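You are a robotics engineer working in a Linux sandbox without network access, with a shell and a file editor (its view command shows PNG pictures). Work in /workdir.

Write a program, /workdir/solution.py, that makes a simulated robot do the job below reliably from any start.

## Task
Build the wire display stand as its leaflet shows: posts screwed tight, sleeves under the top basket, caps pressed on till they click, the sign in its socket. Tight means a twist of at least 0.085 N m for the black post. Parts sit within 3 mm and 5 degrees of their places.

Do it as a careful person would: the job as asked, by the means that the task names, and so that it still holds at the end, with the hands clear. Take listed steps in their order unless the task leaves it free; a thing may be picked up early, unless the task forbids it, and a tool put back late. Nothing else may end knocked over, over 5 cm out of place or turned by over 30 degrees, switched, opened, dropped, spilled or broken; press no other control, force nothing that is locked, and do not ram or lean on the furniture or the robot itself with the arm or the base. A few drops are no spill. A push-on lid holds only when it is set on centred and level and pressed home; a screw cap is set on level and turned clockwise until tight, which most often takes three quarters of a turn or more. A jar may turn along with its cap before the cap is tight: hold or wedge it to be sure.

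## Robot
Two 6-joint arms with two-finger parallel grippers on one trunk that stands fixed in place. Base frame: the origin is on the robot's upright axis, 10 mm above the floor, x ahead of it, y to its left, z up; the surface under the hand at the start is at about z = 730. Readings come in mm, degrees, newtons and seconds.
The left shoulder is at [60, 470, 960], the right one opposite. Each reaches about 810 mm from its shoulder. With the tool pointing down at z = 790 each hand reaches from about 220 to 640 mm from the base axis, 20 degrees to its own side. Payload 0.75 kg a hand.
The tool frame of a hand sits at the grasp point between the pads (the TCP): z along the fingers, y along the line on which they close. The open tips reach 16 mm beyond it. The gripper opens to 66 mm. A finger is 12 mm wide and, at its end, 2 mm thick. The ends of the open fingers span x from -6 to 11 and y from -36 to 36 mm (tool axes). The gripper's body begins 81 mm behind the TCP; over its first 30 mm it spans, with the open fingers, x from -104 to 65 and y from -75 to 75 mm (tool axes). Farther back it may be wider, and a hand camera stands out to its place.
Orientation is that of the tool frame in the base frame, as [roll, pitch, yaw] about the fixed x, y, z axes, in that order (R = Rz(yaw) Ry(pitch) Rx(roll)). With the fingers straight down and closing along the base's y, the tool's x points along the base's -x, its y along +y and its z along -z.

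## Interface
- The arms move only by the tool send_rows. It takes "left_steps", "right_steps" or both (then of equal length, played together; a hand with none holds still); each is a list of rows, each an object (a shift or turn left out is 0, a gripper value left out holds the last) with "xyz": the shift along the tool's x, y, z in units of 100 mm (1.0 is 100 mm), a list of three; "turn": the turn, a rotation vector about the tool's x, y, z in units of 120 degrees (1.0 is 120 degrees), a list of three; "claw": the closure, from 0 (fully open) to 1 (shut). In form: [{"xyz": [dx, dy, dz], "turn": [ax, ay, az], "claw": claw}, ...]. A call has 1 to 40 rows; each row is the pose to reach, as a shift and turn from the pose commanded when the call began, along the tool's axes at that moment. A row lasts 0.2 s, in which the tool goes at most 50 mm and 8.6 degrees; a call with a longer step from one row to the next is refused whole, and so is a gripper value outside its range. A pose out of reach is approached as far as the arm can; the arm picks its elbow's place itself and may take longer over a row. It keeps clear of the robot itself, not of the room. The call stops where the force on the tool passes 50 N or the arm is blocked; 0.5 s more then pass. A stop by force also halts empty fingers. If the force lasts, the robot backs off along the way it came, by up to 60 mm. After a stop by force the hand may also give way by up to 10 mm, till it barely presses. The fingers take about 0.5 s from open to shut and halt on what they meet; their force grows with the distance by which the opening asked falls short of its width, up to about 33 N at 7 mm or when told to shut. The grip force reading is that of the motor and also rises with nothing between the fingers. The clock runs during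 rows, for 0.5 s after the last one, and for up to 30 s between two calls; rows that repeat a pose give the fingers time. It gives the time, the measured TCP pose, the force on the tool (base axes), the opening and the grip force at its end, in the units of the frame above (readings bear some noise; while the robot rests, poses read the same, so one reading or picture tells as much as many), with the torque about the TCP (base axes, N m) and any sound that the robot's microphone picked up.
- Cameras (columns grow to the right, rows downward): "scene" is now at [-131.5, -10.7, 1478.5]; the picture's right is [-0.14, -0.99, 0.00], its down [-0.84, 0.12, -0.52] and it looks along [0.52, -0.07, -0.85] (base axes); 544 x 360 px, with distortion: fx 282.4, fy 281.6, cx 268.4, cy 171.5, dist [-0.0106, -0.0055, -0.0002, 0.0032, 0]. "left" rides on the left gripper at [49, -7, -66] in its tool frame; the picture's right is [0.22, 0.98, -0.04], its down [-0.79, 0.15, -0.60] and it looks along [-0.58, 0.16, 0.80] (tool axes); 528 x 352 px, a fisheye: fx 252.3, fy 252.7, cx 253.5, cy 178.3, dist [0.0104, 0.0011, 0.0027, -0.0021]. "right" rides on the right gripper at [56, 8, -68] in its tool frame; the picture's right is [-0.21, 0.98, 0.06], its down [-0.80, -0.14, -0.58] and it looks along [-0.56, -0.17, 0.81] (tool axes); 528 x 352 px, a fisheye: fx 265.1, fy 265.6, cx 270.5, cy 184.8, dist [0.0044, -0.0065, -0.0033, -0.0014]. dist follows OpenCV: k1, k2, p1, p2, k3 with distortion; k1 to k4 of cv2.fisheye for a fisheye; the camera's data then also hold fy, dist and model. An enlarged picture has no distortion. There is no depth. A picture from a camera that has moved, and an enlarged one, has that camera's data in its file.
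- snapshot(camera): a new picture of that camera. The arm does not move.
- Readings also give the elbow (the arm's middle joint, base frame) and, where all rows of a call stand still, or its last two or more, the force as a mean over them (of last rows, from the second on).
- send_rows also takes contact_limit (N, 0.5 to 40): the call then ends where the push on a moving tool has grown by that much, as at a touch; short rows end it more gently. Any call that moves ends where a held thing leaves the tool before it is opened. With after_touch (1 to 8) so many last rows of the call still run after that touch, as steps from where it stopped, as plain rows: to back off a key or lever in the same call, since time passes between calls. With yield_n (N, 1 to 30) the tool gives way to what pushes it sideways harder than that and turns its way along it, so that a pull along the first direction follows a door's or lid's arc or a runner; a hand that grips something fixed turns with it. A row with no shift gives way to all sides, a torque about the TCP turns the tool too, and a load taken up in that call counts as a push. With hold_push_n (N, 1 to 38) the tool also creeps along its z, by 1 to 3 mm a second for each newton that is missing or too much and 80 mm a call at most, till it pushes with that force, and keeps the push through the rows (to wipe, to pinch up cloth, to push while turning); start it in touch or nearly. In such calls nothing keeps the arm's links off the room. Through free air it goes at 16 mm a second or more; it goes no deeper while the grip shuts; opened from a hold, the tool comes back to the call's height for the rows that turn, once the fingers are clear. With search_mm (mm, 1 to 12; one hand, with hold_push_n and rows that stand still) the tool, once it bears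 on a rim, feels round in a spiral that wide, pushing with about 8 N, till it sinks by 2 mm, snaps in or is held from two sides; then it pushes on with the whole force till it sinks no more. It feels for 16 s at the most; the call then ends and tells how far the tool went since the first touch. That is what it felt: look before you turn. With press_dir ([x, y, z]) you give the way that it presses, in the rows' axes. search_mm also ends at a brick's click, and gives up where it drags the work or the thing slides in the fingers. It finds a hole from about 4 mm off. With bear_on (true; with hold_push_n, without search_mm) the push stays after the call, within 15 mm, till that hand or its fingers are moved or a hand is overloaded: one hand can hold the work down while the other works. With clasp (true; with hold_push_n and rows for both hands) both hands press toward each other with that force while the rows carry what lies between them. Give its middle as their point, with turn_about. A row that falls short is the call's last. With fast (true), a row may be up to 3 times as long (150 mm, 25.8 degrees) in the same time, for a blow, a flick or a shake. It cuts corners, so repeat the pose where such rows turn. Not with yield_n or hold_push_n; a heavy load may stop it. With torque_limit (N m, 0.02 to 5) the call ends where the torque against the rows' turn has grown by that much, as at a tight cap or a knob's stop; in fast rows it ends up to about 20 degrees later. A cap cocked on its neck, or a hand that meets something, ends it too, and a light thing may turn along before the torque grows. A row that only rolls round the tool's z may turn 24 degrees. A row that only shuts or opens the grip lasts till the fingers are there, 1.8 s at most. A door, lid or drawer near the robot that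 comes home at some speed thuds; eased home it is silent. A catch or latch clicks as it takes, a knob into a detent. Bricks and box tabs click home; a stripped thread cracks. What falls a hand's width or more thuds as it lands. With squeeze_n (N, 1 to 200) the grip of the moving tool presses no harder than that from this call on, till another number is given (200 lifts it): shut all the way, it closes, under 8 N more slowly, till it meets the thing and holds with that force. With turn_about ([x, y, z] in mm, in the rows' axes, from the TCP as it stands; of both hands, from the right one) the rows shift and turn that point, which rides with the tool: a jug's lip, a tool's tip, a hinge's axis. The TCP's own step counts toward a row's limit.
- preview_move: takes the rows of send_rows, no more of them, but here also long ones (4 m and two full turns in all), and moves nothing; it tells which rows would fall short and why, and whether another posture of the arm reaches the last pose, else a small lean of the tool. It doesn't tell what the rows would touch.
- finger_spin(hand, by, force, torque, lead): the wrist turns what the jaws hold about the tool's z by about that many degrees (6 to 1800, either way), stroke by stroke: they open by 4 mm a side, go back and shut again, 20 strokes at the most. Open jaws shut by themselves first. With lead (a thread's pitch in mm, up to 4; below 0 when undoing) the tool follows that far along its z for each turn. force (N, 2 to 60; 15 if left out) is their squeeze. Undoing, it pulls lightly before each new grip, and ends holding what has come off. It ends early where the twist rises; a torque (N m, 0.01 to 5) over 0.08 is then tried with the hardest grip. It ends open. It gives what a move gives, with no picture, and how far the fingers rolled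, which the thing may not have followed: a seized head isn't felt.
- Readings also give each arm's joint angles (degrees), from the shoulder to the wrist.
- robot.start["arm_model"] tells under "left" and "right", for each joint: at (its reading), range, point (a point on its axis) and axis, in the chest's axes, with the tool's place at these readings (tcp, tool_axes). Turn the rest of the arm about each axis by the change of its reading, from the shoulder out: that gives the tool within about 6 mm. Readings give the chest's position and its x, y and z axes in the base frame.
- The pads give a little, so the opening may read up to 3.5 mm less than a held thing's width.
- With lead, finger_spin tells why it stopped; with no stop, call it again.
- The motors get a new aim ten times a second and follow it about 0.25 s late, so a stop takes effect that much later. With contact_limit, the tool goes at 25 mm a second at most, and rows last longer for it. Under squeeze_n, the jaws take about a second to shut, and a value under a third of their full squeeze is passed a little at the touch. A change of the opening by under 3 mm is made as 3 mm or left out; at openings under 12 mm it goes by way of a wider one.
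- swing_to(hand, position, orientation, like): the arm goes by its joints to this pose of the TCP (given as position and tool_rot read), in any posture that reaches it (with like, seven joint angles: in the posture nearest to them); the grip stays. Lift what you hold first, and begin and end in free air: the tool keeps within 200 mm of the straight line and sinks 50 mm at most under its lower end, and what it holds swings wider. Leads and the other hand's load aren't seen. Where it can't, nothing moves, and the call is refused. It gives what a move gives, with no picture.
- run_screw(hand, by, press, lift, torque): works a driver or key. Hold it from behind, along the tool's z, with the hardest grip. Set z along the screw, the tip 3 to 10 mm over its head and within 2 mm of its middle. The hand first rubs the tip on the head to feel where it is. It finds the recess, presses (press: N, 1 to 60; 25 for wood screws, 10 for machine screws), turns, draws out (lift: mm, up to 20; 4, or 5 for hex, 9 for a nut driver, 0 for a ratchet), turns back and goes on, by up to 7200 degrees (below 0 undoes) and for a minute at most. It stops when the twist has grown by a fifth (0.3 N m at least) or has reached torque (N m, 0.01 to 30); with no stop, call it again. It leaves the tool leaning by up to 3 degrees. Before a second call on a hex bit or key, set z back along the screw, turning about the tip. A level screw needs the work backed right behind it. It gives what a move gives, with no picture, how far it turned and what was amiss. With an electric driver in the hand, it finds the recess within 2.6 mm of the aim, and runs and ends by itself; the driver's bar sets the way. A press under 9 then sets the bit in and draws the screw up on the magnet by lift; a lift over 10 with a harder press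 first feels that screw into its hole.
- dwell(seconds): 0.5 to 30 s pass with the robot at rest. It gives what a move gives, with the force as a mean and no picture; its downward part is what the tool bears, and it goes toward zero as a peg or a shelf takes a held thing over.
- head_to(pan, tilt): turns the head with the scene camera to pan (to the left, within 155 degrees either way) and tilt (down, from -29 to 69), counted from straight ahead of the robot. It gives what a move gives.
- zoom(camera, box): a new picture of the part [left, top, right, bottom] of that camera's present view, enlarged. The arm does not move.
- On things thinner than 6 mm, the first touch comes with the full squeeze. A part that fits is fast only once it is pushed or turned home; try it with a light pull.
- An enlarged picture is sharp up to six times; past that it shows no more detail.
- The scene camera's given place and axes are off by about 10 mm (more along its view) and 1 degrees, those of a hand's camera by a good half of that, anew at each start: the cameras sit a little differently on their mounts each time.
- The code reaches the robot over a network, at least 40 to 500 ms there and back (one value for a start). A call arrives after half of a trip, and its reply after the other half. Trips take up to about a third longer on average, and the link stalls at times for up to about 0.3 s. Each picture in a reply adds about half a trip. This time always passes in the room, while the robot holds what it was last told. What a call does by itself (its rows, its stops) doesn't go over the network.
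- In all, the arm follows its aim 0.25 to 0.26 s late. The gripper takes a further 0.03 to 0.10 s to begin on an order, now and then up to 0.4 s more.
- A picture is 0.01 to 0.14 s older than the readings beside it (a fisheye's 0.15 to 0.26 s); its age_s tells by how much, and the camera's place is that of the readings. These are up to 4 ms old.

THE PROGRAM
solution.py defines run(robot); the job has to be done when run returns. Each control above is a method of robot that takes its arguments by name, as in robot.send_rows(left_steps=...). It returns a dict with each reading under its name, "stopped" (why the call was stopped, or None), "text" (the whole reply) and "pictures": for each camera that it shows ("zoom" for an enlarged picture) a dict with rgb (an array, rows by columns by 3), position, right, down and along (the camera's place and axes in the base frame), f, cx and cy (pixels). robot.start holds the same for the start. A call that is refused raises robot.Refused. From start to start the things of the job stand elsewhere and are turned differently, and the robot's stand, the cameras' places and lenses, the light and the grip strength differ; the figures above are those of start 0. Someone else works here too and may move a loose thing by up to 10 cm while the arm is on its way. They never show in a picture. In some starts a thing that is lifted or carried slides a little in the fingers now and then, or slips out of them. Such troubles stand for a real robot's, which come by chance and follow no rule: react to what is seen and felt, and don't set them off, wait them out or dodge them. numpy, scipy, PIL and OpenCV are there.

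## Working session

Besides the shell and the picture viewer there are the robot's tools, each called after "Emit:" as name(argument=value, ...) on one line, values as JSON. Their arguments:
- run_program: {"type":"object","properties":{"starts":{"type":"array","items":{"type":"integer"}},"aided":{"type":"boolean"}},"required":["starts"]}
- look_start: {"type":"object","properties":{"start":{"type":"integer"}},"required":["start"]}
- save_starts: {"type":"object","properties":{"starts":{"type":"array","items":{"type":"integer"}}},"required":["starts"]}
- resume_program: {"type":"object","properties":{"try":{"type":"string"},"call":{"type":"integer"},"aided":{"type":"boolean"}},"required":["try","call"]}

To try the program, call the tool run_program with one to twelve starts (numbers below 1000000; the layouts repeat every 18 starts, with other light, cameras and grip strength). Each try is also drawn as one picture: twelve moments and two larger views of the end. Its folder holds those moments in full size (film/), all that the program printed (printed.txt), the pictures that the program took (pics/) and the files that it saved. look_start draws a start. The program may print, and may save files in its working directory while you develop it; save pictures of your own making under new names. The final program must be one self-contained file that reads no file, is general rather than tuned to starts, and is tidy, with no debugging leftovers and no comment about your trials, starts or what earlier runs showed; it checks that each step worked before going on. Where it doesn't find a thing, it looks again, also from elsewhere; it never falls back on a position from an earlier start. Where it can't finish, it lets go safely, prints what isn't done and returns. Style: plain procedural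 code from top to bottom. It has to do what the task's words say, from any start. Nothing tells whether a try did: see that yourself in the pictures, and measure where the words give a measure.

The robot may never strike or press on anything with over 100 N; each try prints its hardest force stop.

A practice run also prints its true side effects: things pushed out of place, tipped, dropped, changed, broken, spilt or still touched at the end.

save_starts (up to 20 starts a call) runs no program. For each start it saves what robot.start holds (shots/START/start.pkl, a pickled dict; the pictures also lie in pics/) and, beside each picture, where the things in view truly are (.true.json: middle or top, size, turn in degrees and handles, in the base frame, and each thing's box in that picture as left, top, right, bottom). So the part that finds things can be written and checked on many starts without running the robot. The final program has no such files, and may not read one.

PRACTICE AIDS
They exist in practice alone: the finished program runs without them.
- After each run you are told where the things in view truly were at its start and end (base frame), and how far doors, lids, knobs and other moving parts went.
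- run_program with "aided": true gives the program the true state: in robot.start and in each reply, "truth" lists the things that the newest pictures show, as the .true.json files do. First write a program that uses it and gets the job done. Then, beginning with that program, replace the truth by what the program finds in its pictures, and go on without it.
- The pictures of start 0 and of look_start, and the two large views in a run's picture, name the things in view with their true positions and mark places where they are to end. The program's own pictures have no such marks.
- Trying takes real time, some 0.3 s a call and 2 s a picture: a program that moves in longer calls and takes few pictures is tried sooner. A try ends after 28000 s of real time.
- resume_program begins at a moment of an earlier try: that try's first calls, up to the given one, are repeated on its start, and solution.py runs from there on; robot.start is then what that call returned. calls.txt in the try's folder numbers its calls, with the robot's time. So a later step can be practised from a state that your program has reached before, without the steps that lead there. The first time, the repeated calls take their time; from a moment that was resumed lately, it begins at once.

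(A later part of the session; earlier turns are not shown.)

Emit:
run_program(starts=[127,128,132,135,137,139,140,142,143,144,151,152], aided=true)

```text
start 127: the program ran to its end; ended at 2842 s after 1911 calls; force stops 0; side effects: none; picture: runs/046_start127/film.png
truly, at the start (base frame, mm): stand base middle [626.0, 73.0, 767.0], turned -102.0 degrees; top basket middle [462.0, 99.0, 746.0], turned -101.0 degrees; price sign middle [552.0, -181.0, 776.0], turned -109.0 degrees; tapered sleeve middle [440.0, -232.0, 747.0], turned 57.0 degrees; tapered sleeve middle [702.0, -142.0, 747.0], turned -108.0 degrees; tapered sleeve middle [621.0, -171.0, 747.0], turned -23.0 degrees; tapered sleeve middle [358.0, -43.0, 747.0], turned -133.0 degrees; black post middle [454.0, 291.0, 811.0], turned -5.0 degrees; post cap middle [512.0, -205.0, 746.0], turned -127.0 degrees; black post middle [505.0, 308.0, 811.0], turned 137.0 degrees; post cap middle [517.0, -164.0, 746.0], turned -52.0 degrees; black post middle [555.0, 325.0, 811.0], turned -111.0 degrees; post cap middle [347.0, -238.0, 743.0], turned 103.0 degrees; black post middle [606.0, 342.0, 811.0], turned 62.0 degrees; post cap middle [361.0, -202.0, 743.0], turned 51.0 degrees; cork parts board middle [477.0, -154.0, 744.0], turned -109.0 degrees
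truly, at the end (base frame, mm): stand base middle [428.0, 60.0, 767.0], turned -109.0 degrees; top basket middle [404.0, 68.0, 787.0], turned -22.0 degrees; price sign middle [552.0, -181.0, 776.0], turned -109.0 degrees; tapered sleeve middle [337.0, -21.0, 899.0], turned 149.0 degrees; tapered sleeve middle [337.0, -22.0, 924.0], turned 16.0 degrees; tapered sleeve middle [447.0, -60.0, 899.0], turned -32.0 degrees; tapered sleeve middle [403.0, 380.0, 747.0], turned -73.0 degrees; black post middle [518.0, 141.0, 864.0], turned -37.0 degrees; post cap middle [343.0, -136.0, 743.0], turned -47.0 degrees; black post middle [337.0, -22.0, 864.0], turned 70.0 degrees; post cap middle [517.0, -164.0, 746.0], turned -52.0 degrees; black post middle [408.0, 180.0, 864.0], turned -142.0 degrees; post cap middle [386.0, -149.0, 746.0], turned 79.0 degrees; black post middle [447.0, -60.0, 864.0], turned -60.0 degrees; post cap middle [361.0, -202.0, 743.0], turned 51.0 degrees; price block middle [410.0, 647.0, 759.0], turned 152.0 degrees
truly, parts that move: desk lamp switch slides from 0 (shut) to 2 (open) mm: -0 at the start, -0 to -0 on the way, -0 at the end
Setback: the base does not come to its work place.
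Setback: the sleeve is not where it was.
Setback: the sleeve has not come onto its seat.
Setback: the sleeve has not come onto its seat.
Setback: the sleeve is not where it was.
Setback: the sleeve is nowhere to be seen.
Setback: the sleeve is nowhere to be seen.
Setback: the sleeve is nowhere to be seen.
RuntimeError: too many troubles
real 3152 s, cpu 385 s

start 128: the program ran to its end; ended at 2013 s after 1450 calls; force stops 0; side effects: none; picture: runs/046_start128/film.png
truly, at the start (base frame, mm): stand base middle [644.0, 149.0, 769.0], turned -80.0 degrees; top basket middle [458.0, 157.0, 748.0], turned -90.0 degrees; price sign middle [548.0, -42.0, 777.0], turned -78.0 degrees; tapered sleeve middle [324.0, 61.0, 749.0], turned 34.0 degrees; tapered sleeve middle [314.0, -127.0, 749.0], turned -161.0 degrees; tapered sleeve middle [422.0, -174.0, 749.0], turned -42.0 degrees; tapered sleeve middle [530.0, -142.0, 749.0], turned 17.0 degrees; black post middle [511.0, 418.0, 814.0], turned 32.0 degrees; post cap middle [341.0, -87.0, 744.0], turned 177.0 degrees; black post middle [562.0, 401.0, 814.0], turned -151.0 degrees; black post middle [614.0, 384.0, 814.0], turned -13.0 degrees; post cap middle [356.0, -166.0, 744.0], turned -5.0 degrees; black post middle [666.0, 368.0, 814.0], turned 30.0 degrees; post cap middle [665.0, -146.0, 744.0], turned -178.0 degrees; cork parts board middle [469.0, -59.0, 745.0], turned -78.0 degrees; post holder middle [588.0, 393.0, 752.0], turned -108.0 degrees
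truly, at the end (base frame, mm): stand base middle [412.0, 202.0, 769.0], turned -94.0 degrees; top basket middle [412.0, 202.0, 905.0], turned -93.0 degrees; price sign middle [478.0, 198.0, 937.0], turned -93.0 degrees; tapered sleeve middle [478.0, 307.0, 903.0], turned 92.0 degrees; black post middle [465.0, 89.0, 867.0], turned -83.0 degrees; post cap middle [360.0, 314.0, 940.0], turned -98.0 degrees; black post middle [360.0, 314.0, 867.0], turned 98.0 degrees; post cap middle [478.0, 307.0, 940.0], turned -125.0 degrees; black post middle [478.0, 307.0, 867.0], turned -103.0 degrees; post cap middle [346.0, 97.0, 940.0], turned 152.0 degrees; black post middle [346.0, 97.0, 867.0], turned -95.0 degrees; post cap middle [465.0, 89.0, 940.0], turned -117.0 degrees; desk lamp middle [535.0, -419.0, 1124.0], turned -123.0 degrees; post holder middle [588.0, 393.0, 752.0], turned -108.0 degrees; hold tag middle [328.0, -710.0, 896.0], turned -89.0 degrees; ink pad lid middle [456.0, -704.0, 909.0], turned to -0.0 degrees (shut 0.0, open 175.0)
truly, parts that move: desk lamp switch slides from 0 (shut) to 2 (open) mm: -0 at the start, -0 to -0 on the way, -0 at the end; ink pad lid turns from 0 (shut) to 175 (open) degrees: -0 at the start, -0 to -0 on the way, -0 at the end; light switch rocker turns from -7 (shut) to 7 (open) degrees: 7 at the start, 7 to 7 on the way, 7 at the end
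DONE []
real 2712 s, cpu 167 s

start 132: the program ran to its end; ended at 2572 s after 1524 calls; force stops 0; side effects: none; picture: runs/046_start132/film.png
truly, at the start (base frame, mm): stand base middle [602.0, 71.0, 762.0], turned -87.0 degrees; top basket middle [431.0, 77.0, 742.0], turned 100.0 degrees; price sign middle [576.0, -156.0, 770.0], turned -103.0 degrees; tapered sleeve middle [354.0, -165.0, 743.0], turned -109.0 degrees; tapered sleeve middle [522.0, -242.0, 743.0], turned 171.0 degrees; tapered sleeve middle [660.0, -125.0, 743.0], turned 140.0 degrees; tapered sleeve middle [420.0, -268.0, 743.0], turned -163.0 degrees; black post middle [414.0, 351.0, 805.0], turned 29.0 degrees; post cap middle [360.0, -111.0, 738.0], turned 45.0 degrees; black post middle [454.0, 318.0, 805.0], turned -62.0 degrees; post cap middle [366.0, -270.0, 738.0], turned 82.0 degrees; black post middle [494.0, 285.0, 805.0], turned 71.0 degrees; post cap middle [414.0, -224.0, 738.0], turned -139.0 degrees; black post middle [534.0, 252.0, 805.0], turned -17.0 degrees; post cap middle [340.0, 38.0, 738.0], turned 117.0 degrees; cork parts board middle [500.0, -139.0, 739.0], turned -103.0 degrees
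truly, at the end (base frame, mm): stand base middle [414.0, 78.0, 762.0], turned -113.0 degrees; top basket middle [414.0, 79.0, 892.0], turned -112.0 degrees; price sign middle [474.0, 54.0, 923.0], turned -112.0 degrees; tapered sleeve middle [506.0, 153.0, 890.0], turned -100.0 degrees; black post middle [322.0, 4.0, 856.0], turned 155.0 degrees; post cap middle [427.0, -40.0, 926.0], turned 32.0 degrees; black post middle [402.0, 196.0, 856.0], turned 89.0 degrees; post cap middle [506.0, 153.0, 926.0], turned 53.0 degrees; black post middle [506.0, 153.0, 856.0], turned -123.0 degrees; black post middle [427.0, -40.0, 856.0], turned 113.0 degrees; post cap middle [402.0, 196.0, 926.0], turned 127.0 degrees; post holder middle [474.0, 301.0, 746.0], turned -129.0 degrees; red tray middle [355.0, 492.0, 736.0], turned -114.0 degrees; desk lamp middle [595.0, -478.0, 1118.0], turned -110.0 degrees; cork parts board middle [496.0, -142.0, 739.0], turned -102.0 degrees; price block middle [323.0, 636.0, 751.0], turned -84.0 degrees
DONE []
real 3282 s, cpu 193 s

start 135: the program ran to its end; ended at 1696 s after 1296 calls; force stops 0; side effects: none; picture: runs/046_start135/film.png
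truly, at the start (base frame, mm): stand base middle [607.0, 82.0, 779.0], turned -79.0 degrees; top basket middle [425.0, 115.0, 759.0], turned -95.0 degrees; price sign middle [528.0, -160.0, 787.0], turned -102.0 degrees; tapered sleeve middle [675.0, -158.0, 760.0], turned 15.0 degrees; tapered sleeve middle [465.0, -107.0, 763.0], turned -62.0 degrees; tapered sleeve middle [495.0, -243.0, 760.0], turned 163.0 degrees; tapered sleeve middle [473.0, -163.0, 763.0], turned -86.0 degrees; black post middle [467.0, 373.0, 822.0], turned -16.0 degrees; post cap middle [407.0, -34.0, 755.0], turned 89.0 degrees; black post middle [515.0, 352.0, 822.0], turned 132.0 degrees; post cap middle [314.0, -240.0, 755.0], turned 38.0 degrees; black post middle [563.0, 331.0, 822.0], turned -126.0 degrees; post cap middle [357.0, -230.0, 755.0], turned 128.0 degrees; black post middle [610.0, 310.0, 822.0], turned -36.0 degrees; post cap middle [318.0, -142.0, 755.0], turned -19.0 degrees; cork parts board middle [453.0, -144.0, 756.0], turned -102.0 degrees
truly, at the end (base frame, mm): stand base middle [385.0, 63.0, 779.0], turned -100.0 degrees; top basket middle [386.0, 63.0, 909.0], turned -100.0 degrees; price sign middle [449.0, 52.0, 939.0], turned -100.0 degrees; tapered sleeve middle [423.0, -49.0, 907.0], turned -47.0 degrees; black post middle [423.0, -49.0, 873.0], turned 45.0 degrees; black post middle [311.0, -29.0, 873.0], turned -167.0 degrees; post cap middle [423.0, -49.0, 943.0], turned -65.0 degrees; black post middle [459.0, 156.0, 873.0], turned -40.0 degrees; black post middle [347.0, 176.0, 873.0], turned 43.0 degrees; desk lamp middle [557.0, -425.0, 1135.0], turned -96.0 degrees; post holder middle [539.0, 342.0, 763.0], turned -114.0 degrees; red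 tray middle [370.0, 559.0, 753.0], turned -101.0 degrees; cork parts board middle [452.0, -144.0, 756.0], turned -102.0 degrees; desk lamp switch middle [624.0, -480.0, 929.0], slid to -0.0 (shut 0.0, open 2.0); price block middle [408.0, 671.0, 766.0], turned -123.0 degrees
truly, parts that move: ink pad lid turns from 0 (shut) to 175 (open) degrees: -0 at the start, -0 to -0 on the way, -0 at the end; desk lamp switch slides from 0 (shut) to 2 (open) mm: -0 at the start, -0 to -0 on the way, -0 at the end
DONE []
real 2311 s, cpu 147 s

start 137: the program ran to its end; ended at 1164 s after 781 calls; force stops 0; side effects: none; picture: runs/046_start137/film.png
truly, at the start (base frame, mm): stand base middle [605.0, 48.0, 769.0], turned -69.0 degrees; top basket middle [437.0, -24.0, 749.0], turned -80.0 degrees; price sign middle [564.0, -195.0, 777.0], turned -82.0 degrees; tapered sleeve middle [358.0, -174.0, 750.0], turned 127.0 degrees; tapered sleeve middle [556.0, -307.0, 750.0], turned 83.0 degrees; tapered sleeve middle [728.0, -229.0, 750.0], turned -113.0 degrees; tapered sleeve middle [650.0, -186.0, 750.0], turned 7.0 degrees; black post middle [487.0, 225.0, 811.0], turned -49.0 degrees; post cap middle [439.0, -318.0, 745.0], turned -118.0 degrees; black post middle [532.0, 250.0, 811.0], turned 119.0 degrees; post cap middle [650.0, -261.0, 745.0], turned -64.0 degrees; black post middle [576.0, 274.0, 811.0], turned -15.0 degrees; post cap middle [390.0, -331.0, 745.0], turned -80.0 degrees; black post middle [621.0, 299.0, 811.0], turned 42.0 degrees; post cap middle [323.0, 29.0, 745.0], turned 122.0 degrees; cork parts board middle [489.0, -205.0, 746.0], turned -82.0 degrees
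truly, at the end (base frame, mm): stand base middle [462.0, -19.0, 769.0], turned -133.0 degrees; top basket middle [445.0, -6.0, 788.0], turned -45.0 degrees; price sign middle [564.0, -195.0, 777.0], turned -82.0 degrees; tapered sleeve middle [358.0, -174.0, 750.0], turned 127.0 degrees; tapered sleeve middle [556.0, -307.0, 750.0], turned 83.0 degrees; tapered sleeve middle [735.0, -172.0, 750.0], turned -116.0 degrees; tapered sleeve middle [650.0, -186.0, 750.0], turned 7.0 degrees; black post middle [352.0, -56.0, 861.0], turned 137.0 degrees; post cap middle [439.0, -318.0, 745.0], turned -118.0 degrees; black post middle [572.0, 17.0, 865.0], turned 77.0 degrees; post cap middle [650.0, -261.0, 745.0], turned -64.0 degrees; black post middle [576.0, 274.0, 811.0], turned -15.0 degrees; post cap middle [390.0, -331.0, 745.0], turned -80.0 degrees; black post middle [433.0, -132.0, 861.0], turned -72.0 degrees; post cap middle [323.0, 29.0, 745.0], turned 122.0 degrees; red tray middle [364.0, 431.0, 744.0], turned -98.0 degrees
Setback: the left hand cannot reach far enough.
Setback: the left hand cannot reach far enough.
Setback: the left hand cannot reach far enough.
Setback: the left hand cannot reach far enough.
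Setback: the left hand cannot reach far enough.
Setback: the left hand cannot reach far enough.
undone: fit post 3 []
real 1403 s, cpu 172 s

start 139: the program ran to its end; ended at 1838 s after 1330 calls; force stops 0; side effects: none; picture: runs/046_start139/film.png
truly, at the start (base frame, mm): stand base middle [614.0, 131.0, 767.0], turned -88.0 degrees; top basket middle [449.0, 120.0, 746.0], turned -89.0 degrees; price sign middle [547.0, -102.0, 775.0], turned -94.0 degrees; tapered sleeve middle [658.0, -117.0, 747.0], turned 61.0 degrees; tapered sleeve middle [375.0, -113.0, 751.0], turned -173.0 degrees; tapered sleeve middle [319.0, -113.0, 747.0], turned 162.0 degrees; tapered sleeve middle [331.0, -196.0, 747.0], turned 105.0 degrees; black post middle [439.0, 399.0, 811.0], turned -174.0 degrees; post cap middle [502.0, -200.0, 742.0], turned 46.0 degrees; black post middle [484.0, 371.0, 811.0], turned 84.0 degrees; post cap middle [381.0, -170.0, 742.0], turned 165.0 degrees; black post middle [528.0, 342.0, 811.0], turned -141.0 degrees; post cap middle [440.0, -58.0, 746.0], turned 138.0 degrees; black post middle [573.0, 313.0, 811.0], turned 51.0 degrees; post cap middle [444.0, -124.0, 746.0], turned 173.0 degrees; cork parts board middle [468.0, -97.0, 743.0], turned -94.0 degrees
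truly, at the end (base frame, mm): stand base middle [412.0, 190.0, 767.0], turned -93.0 degrees; top basket middle [412.0, 191.0, 900.0], turned -93.0 degrees; price sign middle [477.0, 187.0, 931.0], turned -93.0 degrees; tapered sleeve middle [475.0, 294.0, 898.0], turned -136.0 degrees; black post middle [348.0, 87.0, 863.0], turned -98.0 degrees; post cap middle [464.0, 81.0, 934.0], turned 164.0 degrees; black post middle [464.0, 81.0, 863.0], turned -175.0 degrees; post cap middle [348.0, 87.0, 934.0], turned -82.0 degrees; black post middle [475.0, 293.0, 863.0], turned -20.0 degrees; post cap middle [359.0, 299.0, 934.0], turned 136.0 degrees; black post middle [359.0, 299.0, 863.0], turned 167.0 degrees; post cap middle [475.0, 293.0, 934.0], turned 64.0 degrees; desk lamp middle [507.0, -429.0, 1122.0], turned -136.0 degrees; desk lamp switch middle [523.0, -513.0, 916.0], slid to -0.0 (shut 0.0, open 2.0); post holder middle [506.0, 356.0, 750.0], turned -123.0 degrees; red tray middle [448.0, 552.0, 741.0], turned -90.0 degrees
truly, parts that move: desk lamp switch slides from 0 (shut) to 2 (open) mm: -0 at the start, -0 to -0 on the way, -0 at the end
Setback: the cap is not where it was.
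DONE []
real 2384 s, cpu 178 s

start 140: the program ran to its end; ended at 2591 s after 1719 calls; force stops 0; side effects: none; picture: runs/046_start140/film.png
truly, at the start (base frame, mm): stand base middle [620.0, 67.0, 776.0], turned -92.0 degrees; top basket middle [452.0, 80.0, 755.0], turned -96.0 degrees; price sign middle [565.0, -192.0, 785.0], turned -105.0 degrees; tapered sleeve middle [345.0, -96.0, 756.0], turned -46.0 degrees; tapered sleeve middle [502.0, -263.0, 756.0], turned 37.0 degrees; black post middle [493.0, 306.0, 821.0], turned -3.0 degrees; post cap middle [355.0, -244.0, 751.0], turned -41.0 degrees; black post middle [547.0, 306.0, 821.0], turned -110.0 degrees; post cap middle [419.0, -149.0, 755.0], turned -146.0 degrees; black post middle [601.0, 306.0, 821.0], turned -130.0 degrees; black post middle [656.0, 307.0, 821.0], turned -83.0 degrees; hold tag middle [322.0, -793.0, 904.0], turned -92.0 degrees; ink pad lid middle [499.0, -719.0, 917.0], turned to -0.0 degrees (shut 0.0, open 175.0); ink pad middle [499.0, -719.0, 909.0], turned 130.0 degrees; rubber stamp middle [505.0, -903.0, 942.0], turned -106.0 degrees; desk lamp middle [524.0, -414.0, 1131.0], turned -108.0 degrees
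truly, at the end (base frame, mm): stand base middle [442.0, 57.0, 776.0], turned -114.0 degrees; top basket middle [442.0, 57.0, 913.0], turned -114.0 degrees; price sign middle [503.0, 31.0, 944.0], turned -114.0 degrees; tapered sleeve middle [451.0, -67.0, 911.0], turned 146.0 degrees; black post middle [541.0, 132.0, 875.0], turned 158.0 degrees; black post middle [343.0, -18.0, 875.0], turned 1.0 degrees; post cap middle [452.0, -67.0, 947.0], turned -112.0 degrees; black post middle [432.0, 181.0, 875.0], turned 6.0 degrees; black post middle [452.0, -67.0, 875.0], turned -147.0 degrees; post cap middle [541.0, 132.0, 947.0], turned 3.0 degrees; desk lamp middle [524.0, -414.0, 1131.0], turned -108.0 degrees; desk lamp switch middle [578.0, -480.0, 925.0], slid to -0.0 (shut 0.0, open 2.0); cork parts board middle [486.0, -177.0, 752.0], turned -103.0 degrees; post holder middle [576.0, 306.0, 759.0], turned -89.0 degrees; red tray middle [461.0, 561.0, 749.0], turned -117.0 degrees
truly, parts that move: ink pad lid turns from 0 (shut) to 175 (open) degrees: -0 at the start, -0 to -0 on the way, -0 at the end; desk lamp switch slides from 0 (shut) to 2 (open) mm: -0 at the start, -0 to -0 on the way, -0 at the end
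Setback: the post is not between the fingers.
Setback: the post is not between the fingers.
Setback: the post is not between the fingers.
Setback: the sign or the stand is not to be seen where it should be.
DONE []
real 3232 s, cpu 195 s

start 142: the program ran to its end; ended at 2549 s after 1505 calls; force stops 0; side effects: none; picture: runs/046_start142/film.png
truly, at the start (base frame, mm): stand base middle [618.0, -111.0, 774.0], turned -110.0 degrees; top basket middle [450.0, -95.0, 754.0], turned -103.0 degrees; price sign middle [529.0, -288.0, 781.0], turned -90.0 degrees; tapered sleeve middle [337.0, -140.0, 755.0], turned 176.0 degrees; tapered sleeve middle [643.0, -355.0, 755.0], turned -76.0 degrees; tapered sleeve middle [547.0, -247.0, 758.0], turned -98.0 degrees; tapered sleeve middle [319.0, -291.0, 755.0], turned 35.0 degrees; black post middle [453.0, 198.0, 816.0], turned -25.0 degrees; post cap middle [464.0, -379.0, 750.0], turned -56.0 degrees; black post middle [503.0, 194.0, 816.0], turned -84.0 degrees; post cap middle [615.0, -264.0, 750.0], turned -34.0 degrees; black post middle [554.0, 190.0, 816.0], turned 34.0 degrees; post cap middle [602.0, -319.0, 750.0], turned -121.0 degrees; black post middle [605.0, 186.0, 816.0], turned 1.0 degrees; post cap middle [402.0, -362.0, 750.0], turned 137.0 degrees; cork parts board middle [454.0, -288.0, 751.0], turned -90.0 degrees
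truly, at the end (base frame, mm): stand base middle [405.0, 16.0, 774.0], turned -102.0 degrees; top basket middle [406.0, 16.0, 901.0], turned -102.0 degrees; price sign middle [467.0, 3.0, 931.0], turned -101.0 degrees; tapered sleeve middle [481.0, 104.0, 899.0], turned -179.0 degrees; tapered sleeve middle [438.0, -96.0, 899.0], turned -75.0 degrees; black post middle [329.0, -72.0, 866.0], turned 145.0 degrees; post cap middle [480.0, 104.0, 934.0], turned 67.0 degrees; black post middle [372.0, 127.0, 866.0], turned 106.0 degrees; post cap middle [329.0, -72.0, 934.0], turned -37.0 degrees; black post middle [480.0, 104.0, 866.0], turned -153.0 degrees; post cap middle [438.0, -96.0, 934.0], turned -43.0 degrees; black post middle [438.0, -96.0, 866.0], turned 161.0 degrees; post cap middle [372.0, 127.0, 934.0], turned -47.0 degrees; red tray middle [375.0, 398.0, 748.0], turned -69.0 degrees; cork parts board middle [456.0, -288.0, 751.0], turned -90.0 degrees; desk lamp middle [495.0, -540.0, 1130.0], turned -137.0 degrees
truly, parts that move: desk lamp switch slides from 0 (shut) to 2 (open) mm: -0 at the start, -0 to -0 on the way, -0 at the end
Setback: the sleeve is not where it was.
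Setback: the sleeve is not where it was.
DONE []
real 3234 s, cpu 217 s

start 143: the program ran to its end; ended at 1943 s after 1328 calls; force stops 0; side effects: none; picture: runs/046_start143/film.png
truly, at the start (base frame, mm): stand base middle [577.0, 52.0, 778.0], turned -85.0 degrees; top basket middle [389.0, 58.0, 757.0], turned 88.0 degrees; price sign middle [544.0, -185.0, 786.0], turned -95.0 degrees; tapered sleeve middle [496.0, -172.0, 762.0], turned -156.0 degrees; tapered sleeve middle [564.0, -273.0, 758.0], turned -171.0 degrees; tapered sleeve middle [452.0, -213.0, 762.0], turned -113.0 degrees; tapered sleeve middle [403.0, -284.0, 758.0], turned 66.0 degrees; black post middle [387.0, 260.0, 822.0], turned -100.0 degrees; post cap middle [368.0, -255.0, 753.0], turned -62.0 degrees; black post middle [440.0, 260.0, 822.0], turned 34.0 degrees; post cap middle [327.0, -207.0, 753.0], turned -125.0 degrees; black post middle [493.0, 260.0, 822.0], turned 153.0 degrees; post cap middle [331.0, -279.0, 753.0], turned -173.0 degrees; black post middle [547.0, 259.0, 822.0], turned -134.0 degrees; desk lamp middle [497.0, -496.0, 1134.0], turned -58.0 degrees; post holder middle [467.0, 260.0, 761.0], turned -90.0 degrees
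truly, at the end (base frame, mm): stand base middle [396.0, 27.0, 778.0], turned -94.0 degrees; top basket middle [396.0, 28.0, 911.0], turned -94.0 degrees; price sign middle [461.0, 23.0, 942.0], turned -94.0 degrees; tapered sleeve middle [446.0, -83.0, 909.0], turned -109.0 degrees; black post middle [330.0, -75.0, 875.0], turned -3.0 degrees; post cap middle [345.0, 138.0, 945.0], turned 98.0 degrees; black post middle [345.0, 138.0, 875.0], turned 144.0 degrees; post cap middle [446.0, -83.0, 945.0], turned -119.0 degrees; black post middle [461.0, 130.0, 875.0], turned -105.0 degrees; post cap middle [461.0, 130.0, 945.0], turned -57.0 degrees; black post middle [446.0, -83.0, 875.0], turned -47.0 degrees; post cap middle [330.0, -75.0, 945.0], turned -165.0 degrees; desk lamp middle [497.0, -496.0, 1134.0], turned -58.0 degrees; post holder middle [467.0, 260.0, 761.0], turned -90.0 degrees; red tray middle [394.0, 471.0, 751.0], turned -111.0 degrees; desk lamp switch middle [583.0, -498.0, 928.0], slid to -0.0 (shut 0.0, open 2.0)
truly, parts that move: desk lamp switch slides from 0 (shut) to 2 (open) mm: -0 at the start, -0 to -0 on the way, -0 at the end
DONE []
real 2464 s, cpu 172 s

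start 144: the program ran to its end; ended at 2281 s after 1555 calls; force stops 0; side effects: none; picture: runs/046_start144/film.png
truly, at the start (base frame, mm): stand base middle [617.0, 105.0, 762.0], turned -95.0 degrees; top basket middle [435.0, 87.0, 742.0], turned -96.0 degrees; price sign middle [579.0, -163.0, 771.0], turned -92.0 degrees; tapered sleeve middle [393.0, -238.0, 743.0], turned 59.0 degrees; tapered sleeve middle [489.0, -248.0, 743.0], turned 120.0 degrees; tapered sleeve middle [657.0, -83.0, 743.0], turned -72.0 degrees; tapered sleeve middle [653.0, -168.0, 743.0], turned -88.0 degrees; black post middle [475.0, 332.0, 806.0], turned 163.0 degrees; post cap middle [369.0, -109.0, 738.0], turned 70.0 degrees; black post middle [525.0, 315.0, 806.0], turned -45.0 degrees; post cap middle [382.0, -177.0, 738.0], turned 98.0 degrees; black post middle [575.0, 298.0, 806.0], turned -35.0 degrees; post cap middle [317.0, 27.0, 738.0], turned 90.0 degrees; black post middle [625.0, 280.0, 806.0], turned -4.0 degrees; post cap middle [490.0, -79.0, 738.0], turned 46.0 degrees; cork parts board middle [500.0, -160.0, 739.0], turned -92.0 degrees
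truly, at the end (base frame, mm): stand base middle [419.0, 36.0, 762.0], turned -101.0 degrees; top basket middle [419.0, 37.0, 895.0], turned -101.0 degrees; price sign middle [483.0, 25.0, 925.0], turned -100.0 degrees; tapered sleeve middle [341.0, -56.0, 893.0], turned 113.0 degrees; tapered sleeve middle [496.0, 129.0, 893.0], turned -5.0 degrees; tapered sleeve middle [455.0, -79.0, 893.0], turned 30.0 degrees; black post middle [341.0, -57.0, 858.0], turned -154.0 degrees; black post middle [383.0, 151.0, 858.0], turned 18.0 degrees; black post middle [496.0, 128.0, 858.0], turned 32.0 degrees; post cap middle [454.0, -79.0, 929.0], turned 163.0 degrees; black post middle [454.0, -79.0, 858.0], turned 38.0 degrees; desk lamp middle [553.0, -450.0, 1118.0], turned -54.0 degrees; red tray middle [394.0, 521.0, 737.0], turned -120.0 degrees; post holder middle [551.0, 307.0, 746.0], turned -109.0 degrees; desk lamp switch middle [639.0, -445.0, 912.0], slid to -0.0 (shut 0.0, open 2.0); cork parts board middle [500.0, -160.0, 739.0], turned -92.0 degrees
truly, parts that move: desk lamp switch slides from 0 (shut) to 2 (open) mm: -0 at the start, -0 to -0 on the way, -0 at the end
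DONE []
real 2913 s, cpu 193 s

start 151: the program ran to its end; ended at 1961 s after 1282 calls; force stops 0; side effects: none; picture: runs/046_start151/film.png
truly, at the start (base frame, mm): stand base middle [601.0, 92.0, 778.0], turned -78.0 degrees; top basket middle [435.0, 39.0, 757.0], turned -86.0 degrees; price sign middle [539.0, -153.0, 785.0], turned -83.0 degrees; tapered sleeve middle [504.0, -241.0, 758.0], turned 87.0 degrees; tapered sleeve middle [496.0, -191.0, 762.0], turned 28.0 degrees; black post middle [382.0, 280.0, 820.0], turned -169.0 degrees; post cap middle [416.0, -146.0, 757.0], turned 98.0 degrees; black post middle [433.0, 291.0, 820.0], turned -35.0 degrees; black post middle [484.0, 301.0, 820.0], turned 51.0 degrees; post cap middle [336.0, -159.0, 754.0], turned -94.0 degrees; black post middle [534.0, 312.0, 820.0], turned -102.0 degrees; post cap middle [433.0, -230.0, 754.0], turned 136.0 degrees; hold tag middle [401.0, -802.0, 906.0], turned -84.0 degrees; ink pad lid middle [532.0, -682.0, 920.0], turned to -0.0 degrees (shut 0.0, open 175.0); ink pad middle [532.0, -682.0, 912.0], turned 46.0 degrees; rubber stamp middle [570.0, -852.0, 945.0], turned -67.0 degrees
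truly, at the end (base frame, mm): stand base middle [403.0, 38.0, 779.0], turned -130.0 degrees; top basket middle [376.0, 44.0, 905.0], turned -130.0 degrees; price sign middle [573.0, -152.0, 760.0], turned -85.0 degrees; tapered sleeve middle [352.0, -71.0, 904.0], turned 83.0 degrees; tapered sleeve middle [269.0, 1.0, 883.0], turned -85.0 degrees; tapered sleeve middle [485.0, 87.0, 924.0], turned 100.0 degrees; tapered sleeve middle [401.0, 159.0, 904.0], turned -92.0 degrees; black post middle [276.0, 0.0, 850.0], turned 3.0 degrees; post cap middle [346.0, -70.0, 938.0], turned 89.0 degrees; black post middle [492.0, 85.0, 891.0], turned 158.0 degrees; post cap middle [261.0, 3.0, 918.0], turned 135.0 degrees; black post middle [408.0, 158.0, 871.0], turned -97.0 degrees; post cap middle [336.0, -159.0, 754.0], turned -94.0 degrees; black post middle [360.0, -73.0, 871.0], turned 60.0 degrees; post cap middle [433.0, -230.0, 754.0], turned 136.0 degrees; post holder middle [458.0, 296.0, 761.0], turned -78.0 degrees
truly, parts that move: ink pad lid turns from 0 (shut) to 175 (open) degrees: -0 at the start, -0 to -0 on the way, -0 at the end; desk lamp switch slides from 0 (shut) to 2 (open) mm: -0 at the start, -0 to -0 on the way, -0 at the end
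Setback: the basket is not where it was.
Setback: the cap is not on its post.
Setback: the base is nowhere to be seen.
Setback: the base is nowhere to be seen.
Setback: the base is nowhere to be seen.
Setback: the base is nowhere to be seen.
Setback: the base is nowhere to be seen.
undone: fit cap 2 []
real 2521 s, cpu 178 s

start 152: the program ran to its end; ended at 1868 s after 1450 calls; force stops 0; side effects: none; picture: runs/046_start152/film.png
truly, at the start (base frame, mm): stand base middle [624.0, -133.0, 774.0], turned -98.0 degrees; top basket middle [451.0, -103.0, 753.0], turned -94.0 degrees; price sign middle [555.0, -322.0, 782.0], turned -98.0 degrees; tapered sleeve middle [342.0, -285.0, 754.0], turned 75.0 degrees; tapered sleeve middle [489.0, -424.0, 754.0], turned 49.0 degrees; tapered sleeve middle [653.0, -294.0, 754.0], turned 147.0 degrees; tapered sleeve middle [643.0, -354.0, 754.0], turned 114.0 degrees; black post middle [444.0, 98.0, 817.0], turned -13.0 degrees; post cap middle [562.0, -371.0, 753.0], turned -111.0 degrees; black post middle [495.0, 86.0, 817.0], turned -84.0 degrees; post cap middle [344.0, -398.0, 749.0], turned -33.0 degrees; black post middle [546.0, 74.0, 817.0], turned -103.0 degrees; post cap middle [348.0, -140.0, 749.0], turned -101.0 degrees; black post middle [597.0, 62.0, 817.0], turned 24.0 degrees; post cap middle [559.0, -432.0, 749.0], turned -43.0 degrees; cork parts board middle [479.0, -311.0, 750.0], turned -98.0 degrees
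truly, at the end (base frame, mm): stand base middle [425.0, -24.0, 774.0], turned -84.0 degrees; top basket middle [425.0, -23.0, 905.0], turned -84.0 degrees; price sign middle [490.0, -16.0, 936.0], turned 97.0 degrees; tapered sleeve middle [380.0, -134.0, 903.0], turned 35.0 degrees; tapered sleeve middle [356.0, 75.0, 903.0], turned 160.0 degrees; tapered sleeve middle [493.0, -122.0, 903.0], turned 170.0 degrees; black post middle [470.0, 87.0, 869.0], turned -69.0 degrees; post cap middle [356.0, 74.0, 939.0], turned 175.0 degrees; black post middle [494.0, -122.0, 869.0], turned -51.0 degrees; post cap middle [494.0, -122.0, 939.0], turned -55.0 degrees; black post middle [356.0, 74.0, 869.0], turned 169.0 degrees; post cap middle [470.0, 87.0, 939.0], turned -86.0 degrees; black post middle [380.0, -135.0, 869.0], turned -66.0 degrees; post cap middle [380.0, -135.0, 939.0], turned -52.0 degrees; red tray middle [447.0, 385.0, 748.0], turned -81.0 degrees; cork parts board middle [479.0, -311.0, 750.0], turned -98.0 degrees
truly, parts that move: desk lamp switch slides from 0 (shut) to 2 (open) mm: -0 at the start, -0 to -0 on the way, -0 at the end
Setback: the base cannot be slid to its work place.
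DONE []
real 2474 s, cpu 200 s
```

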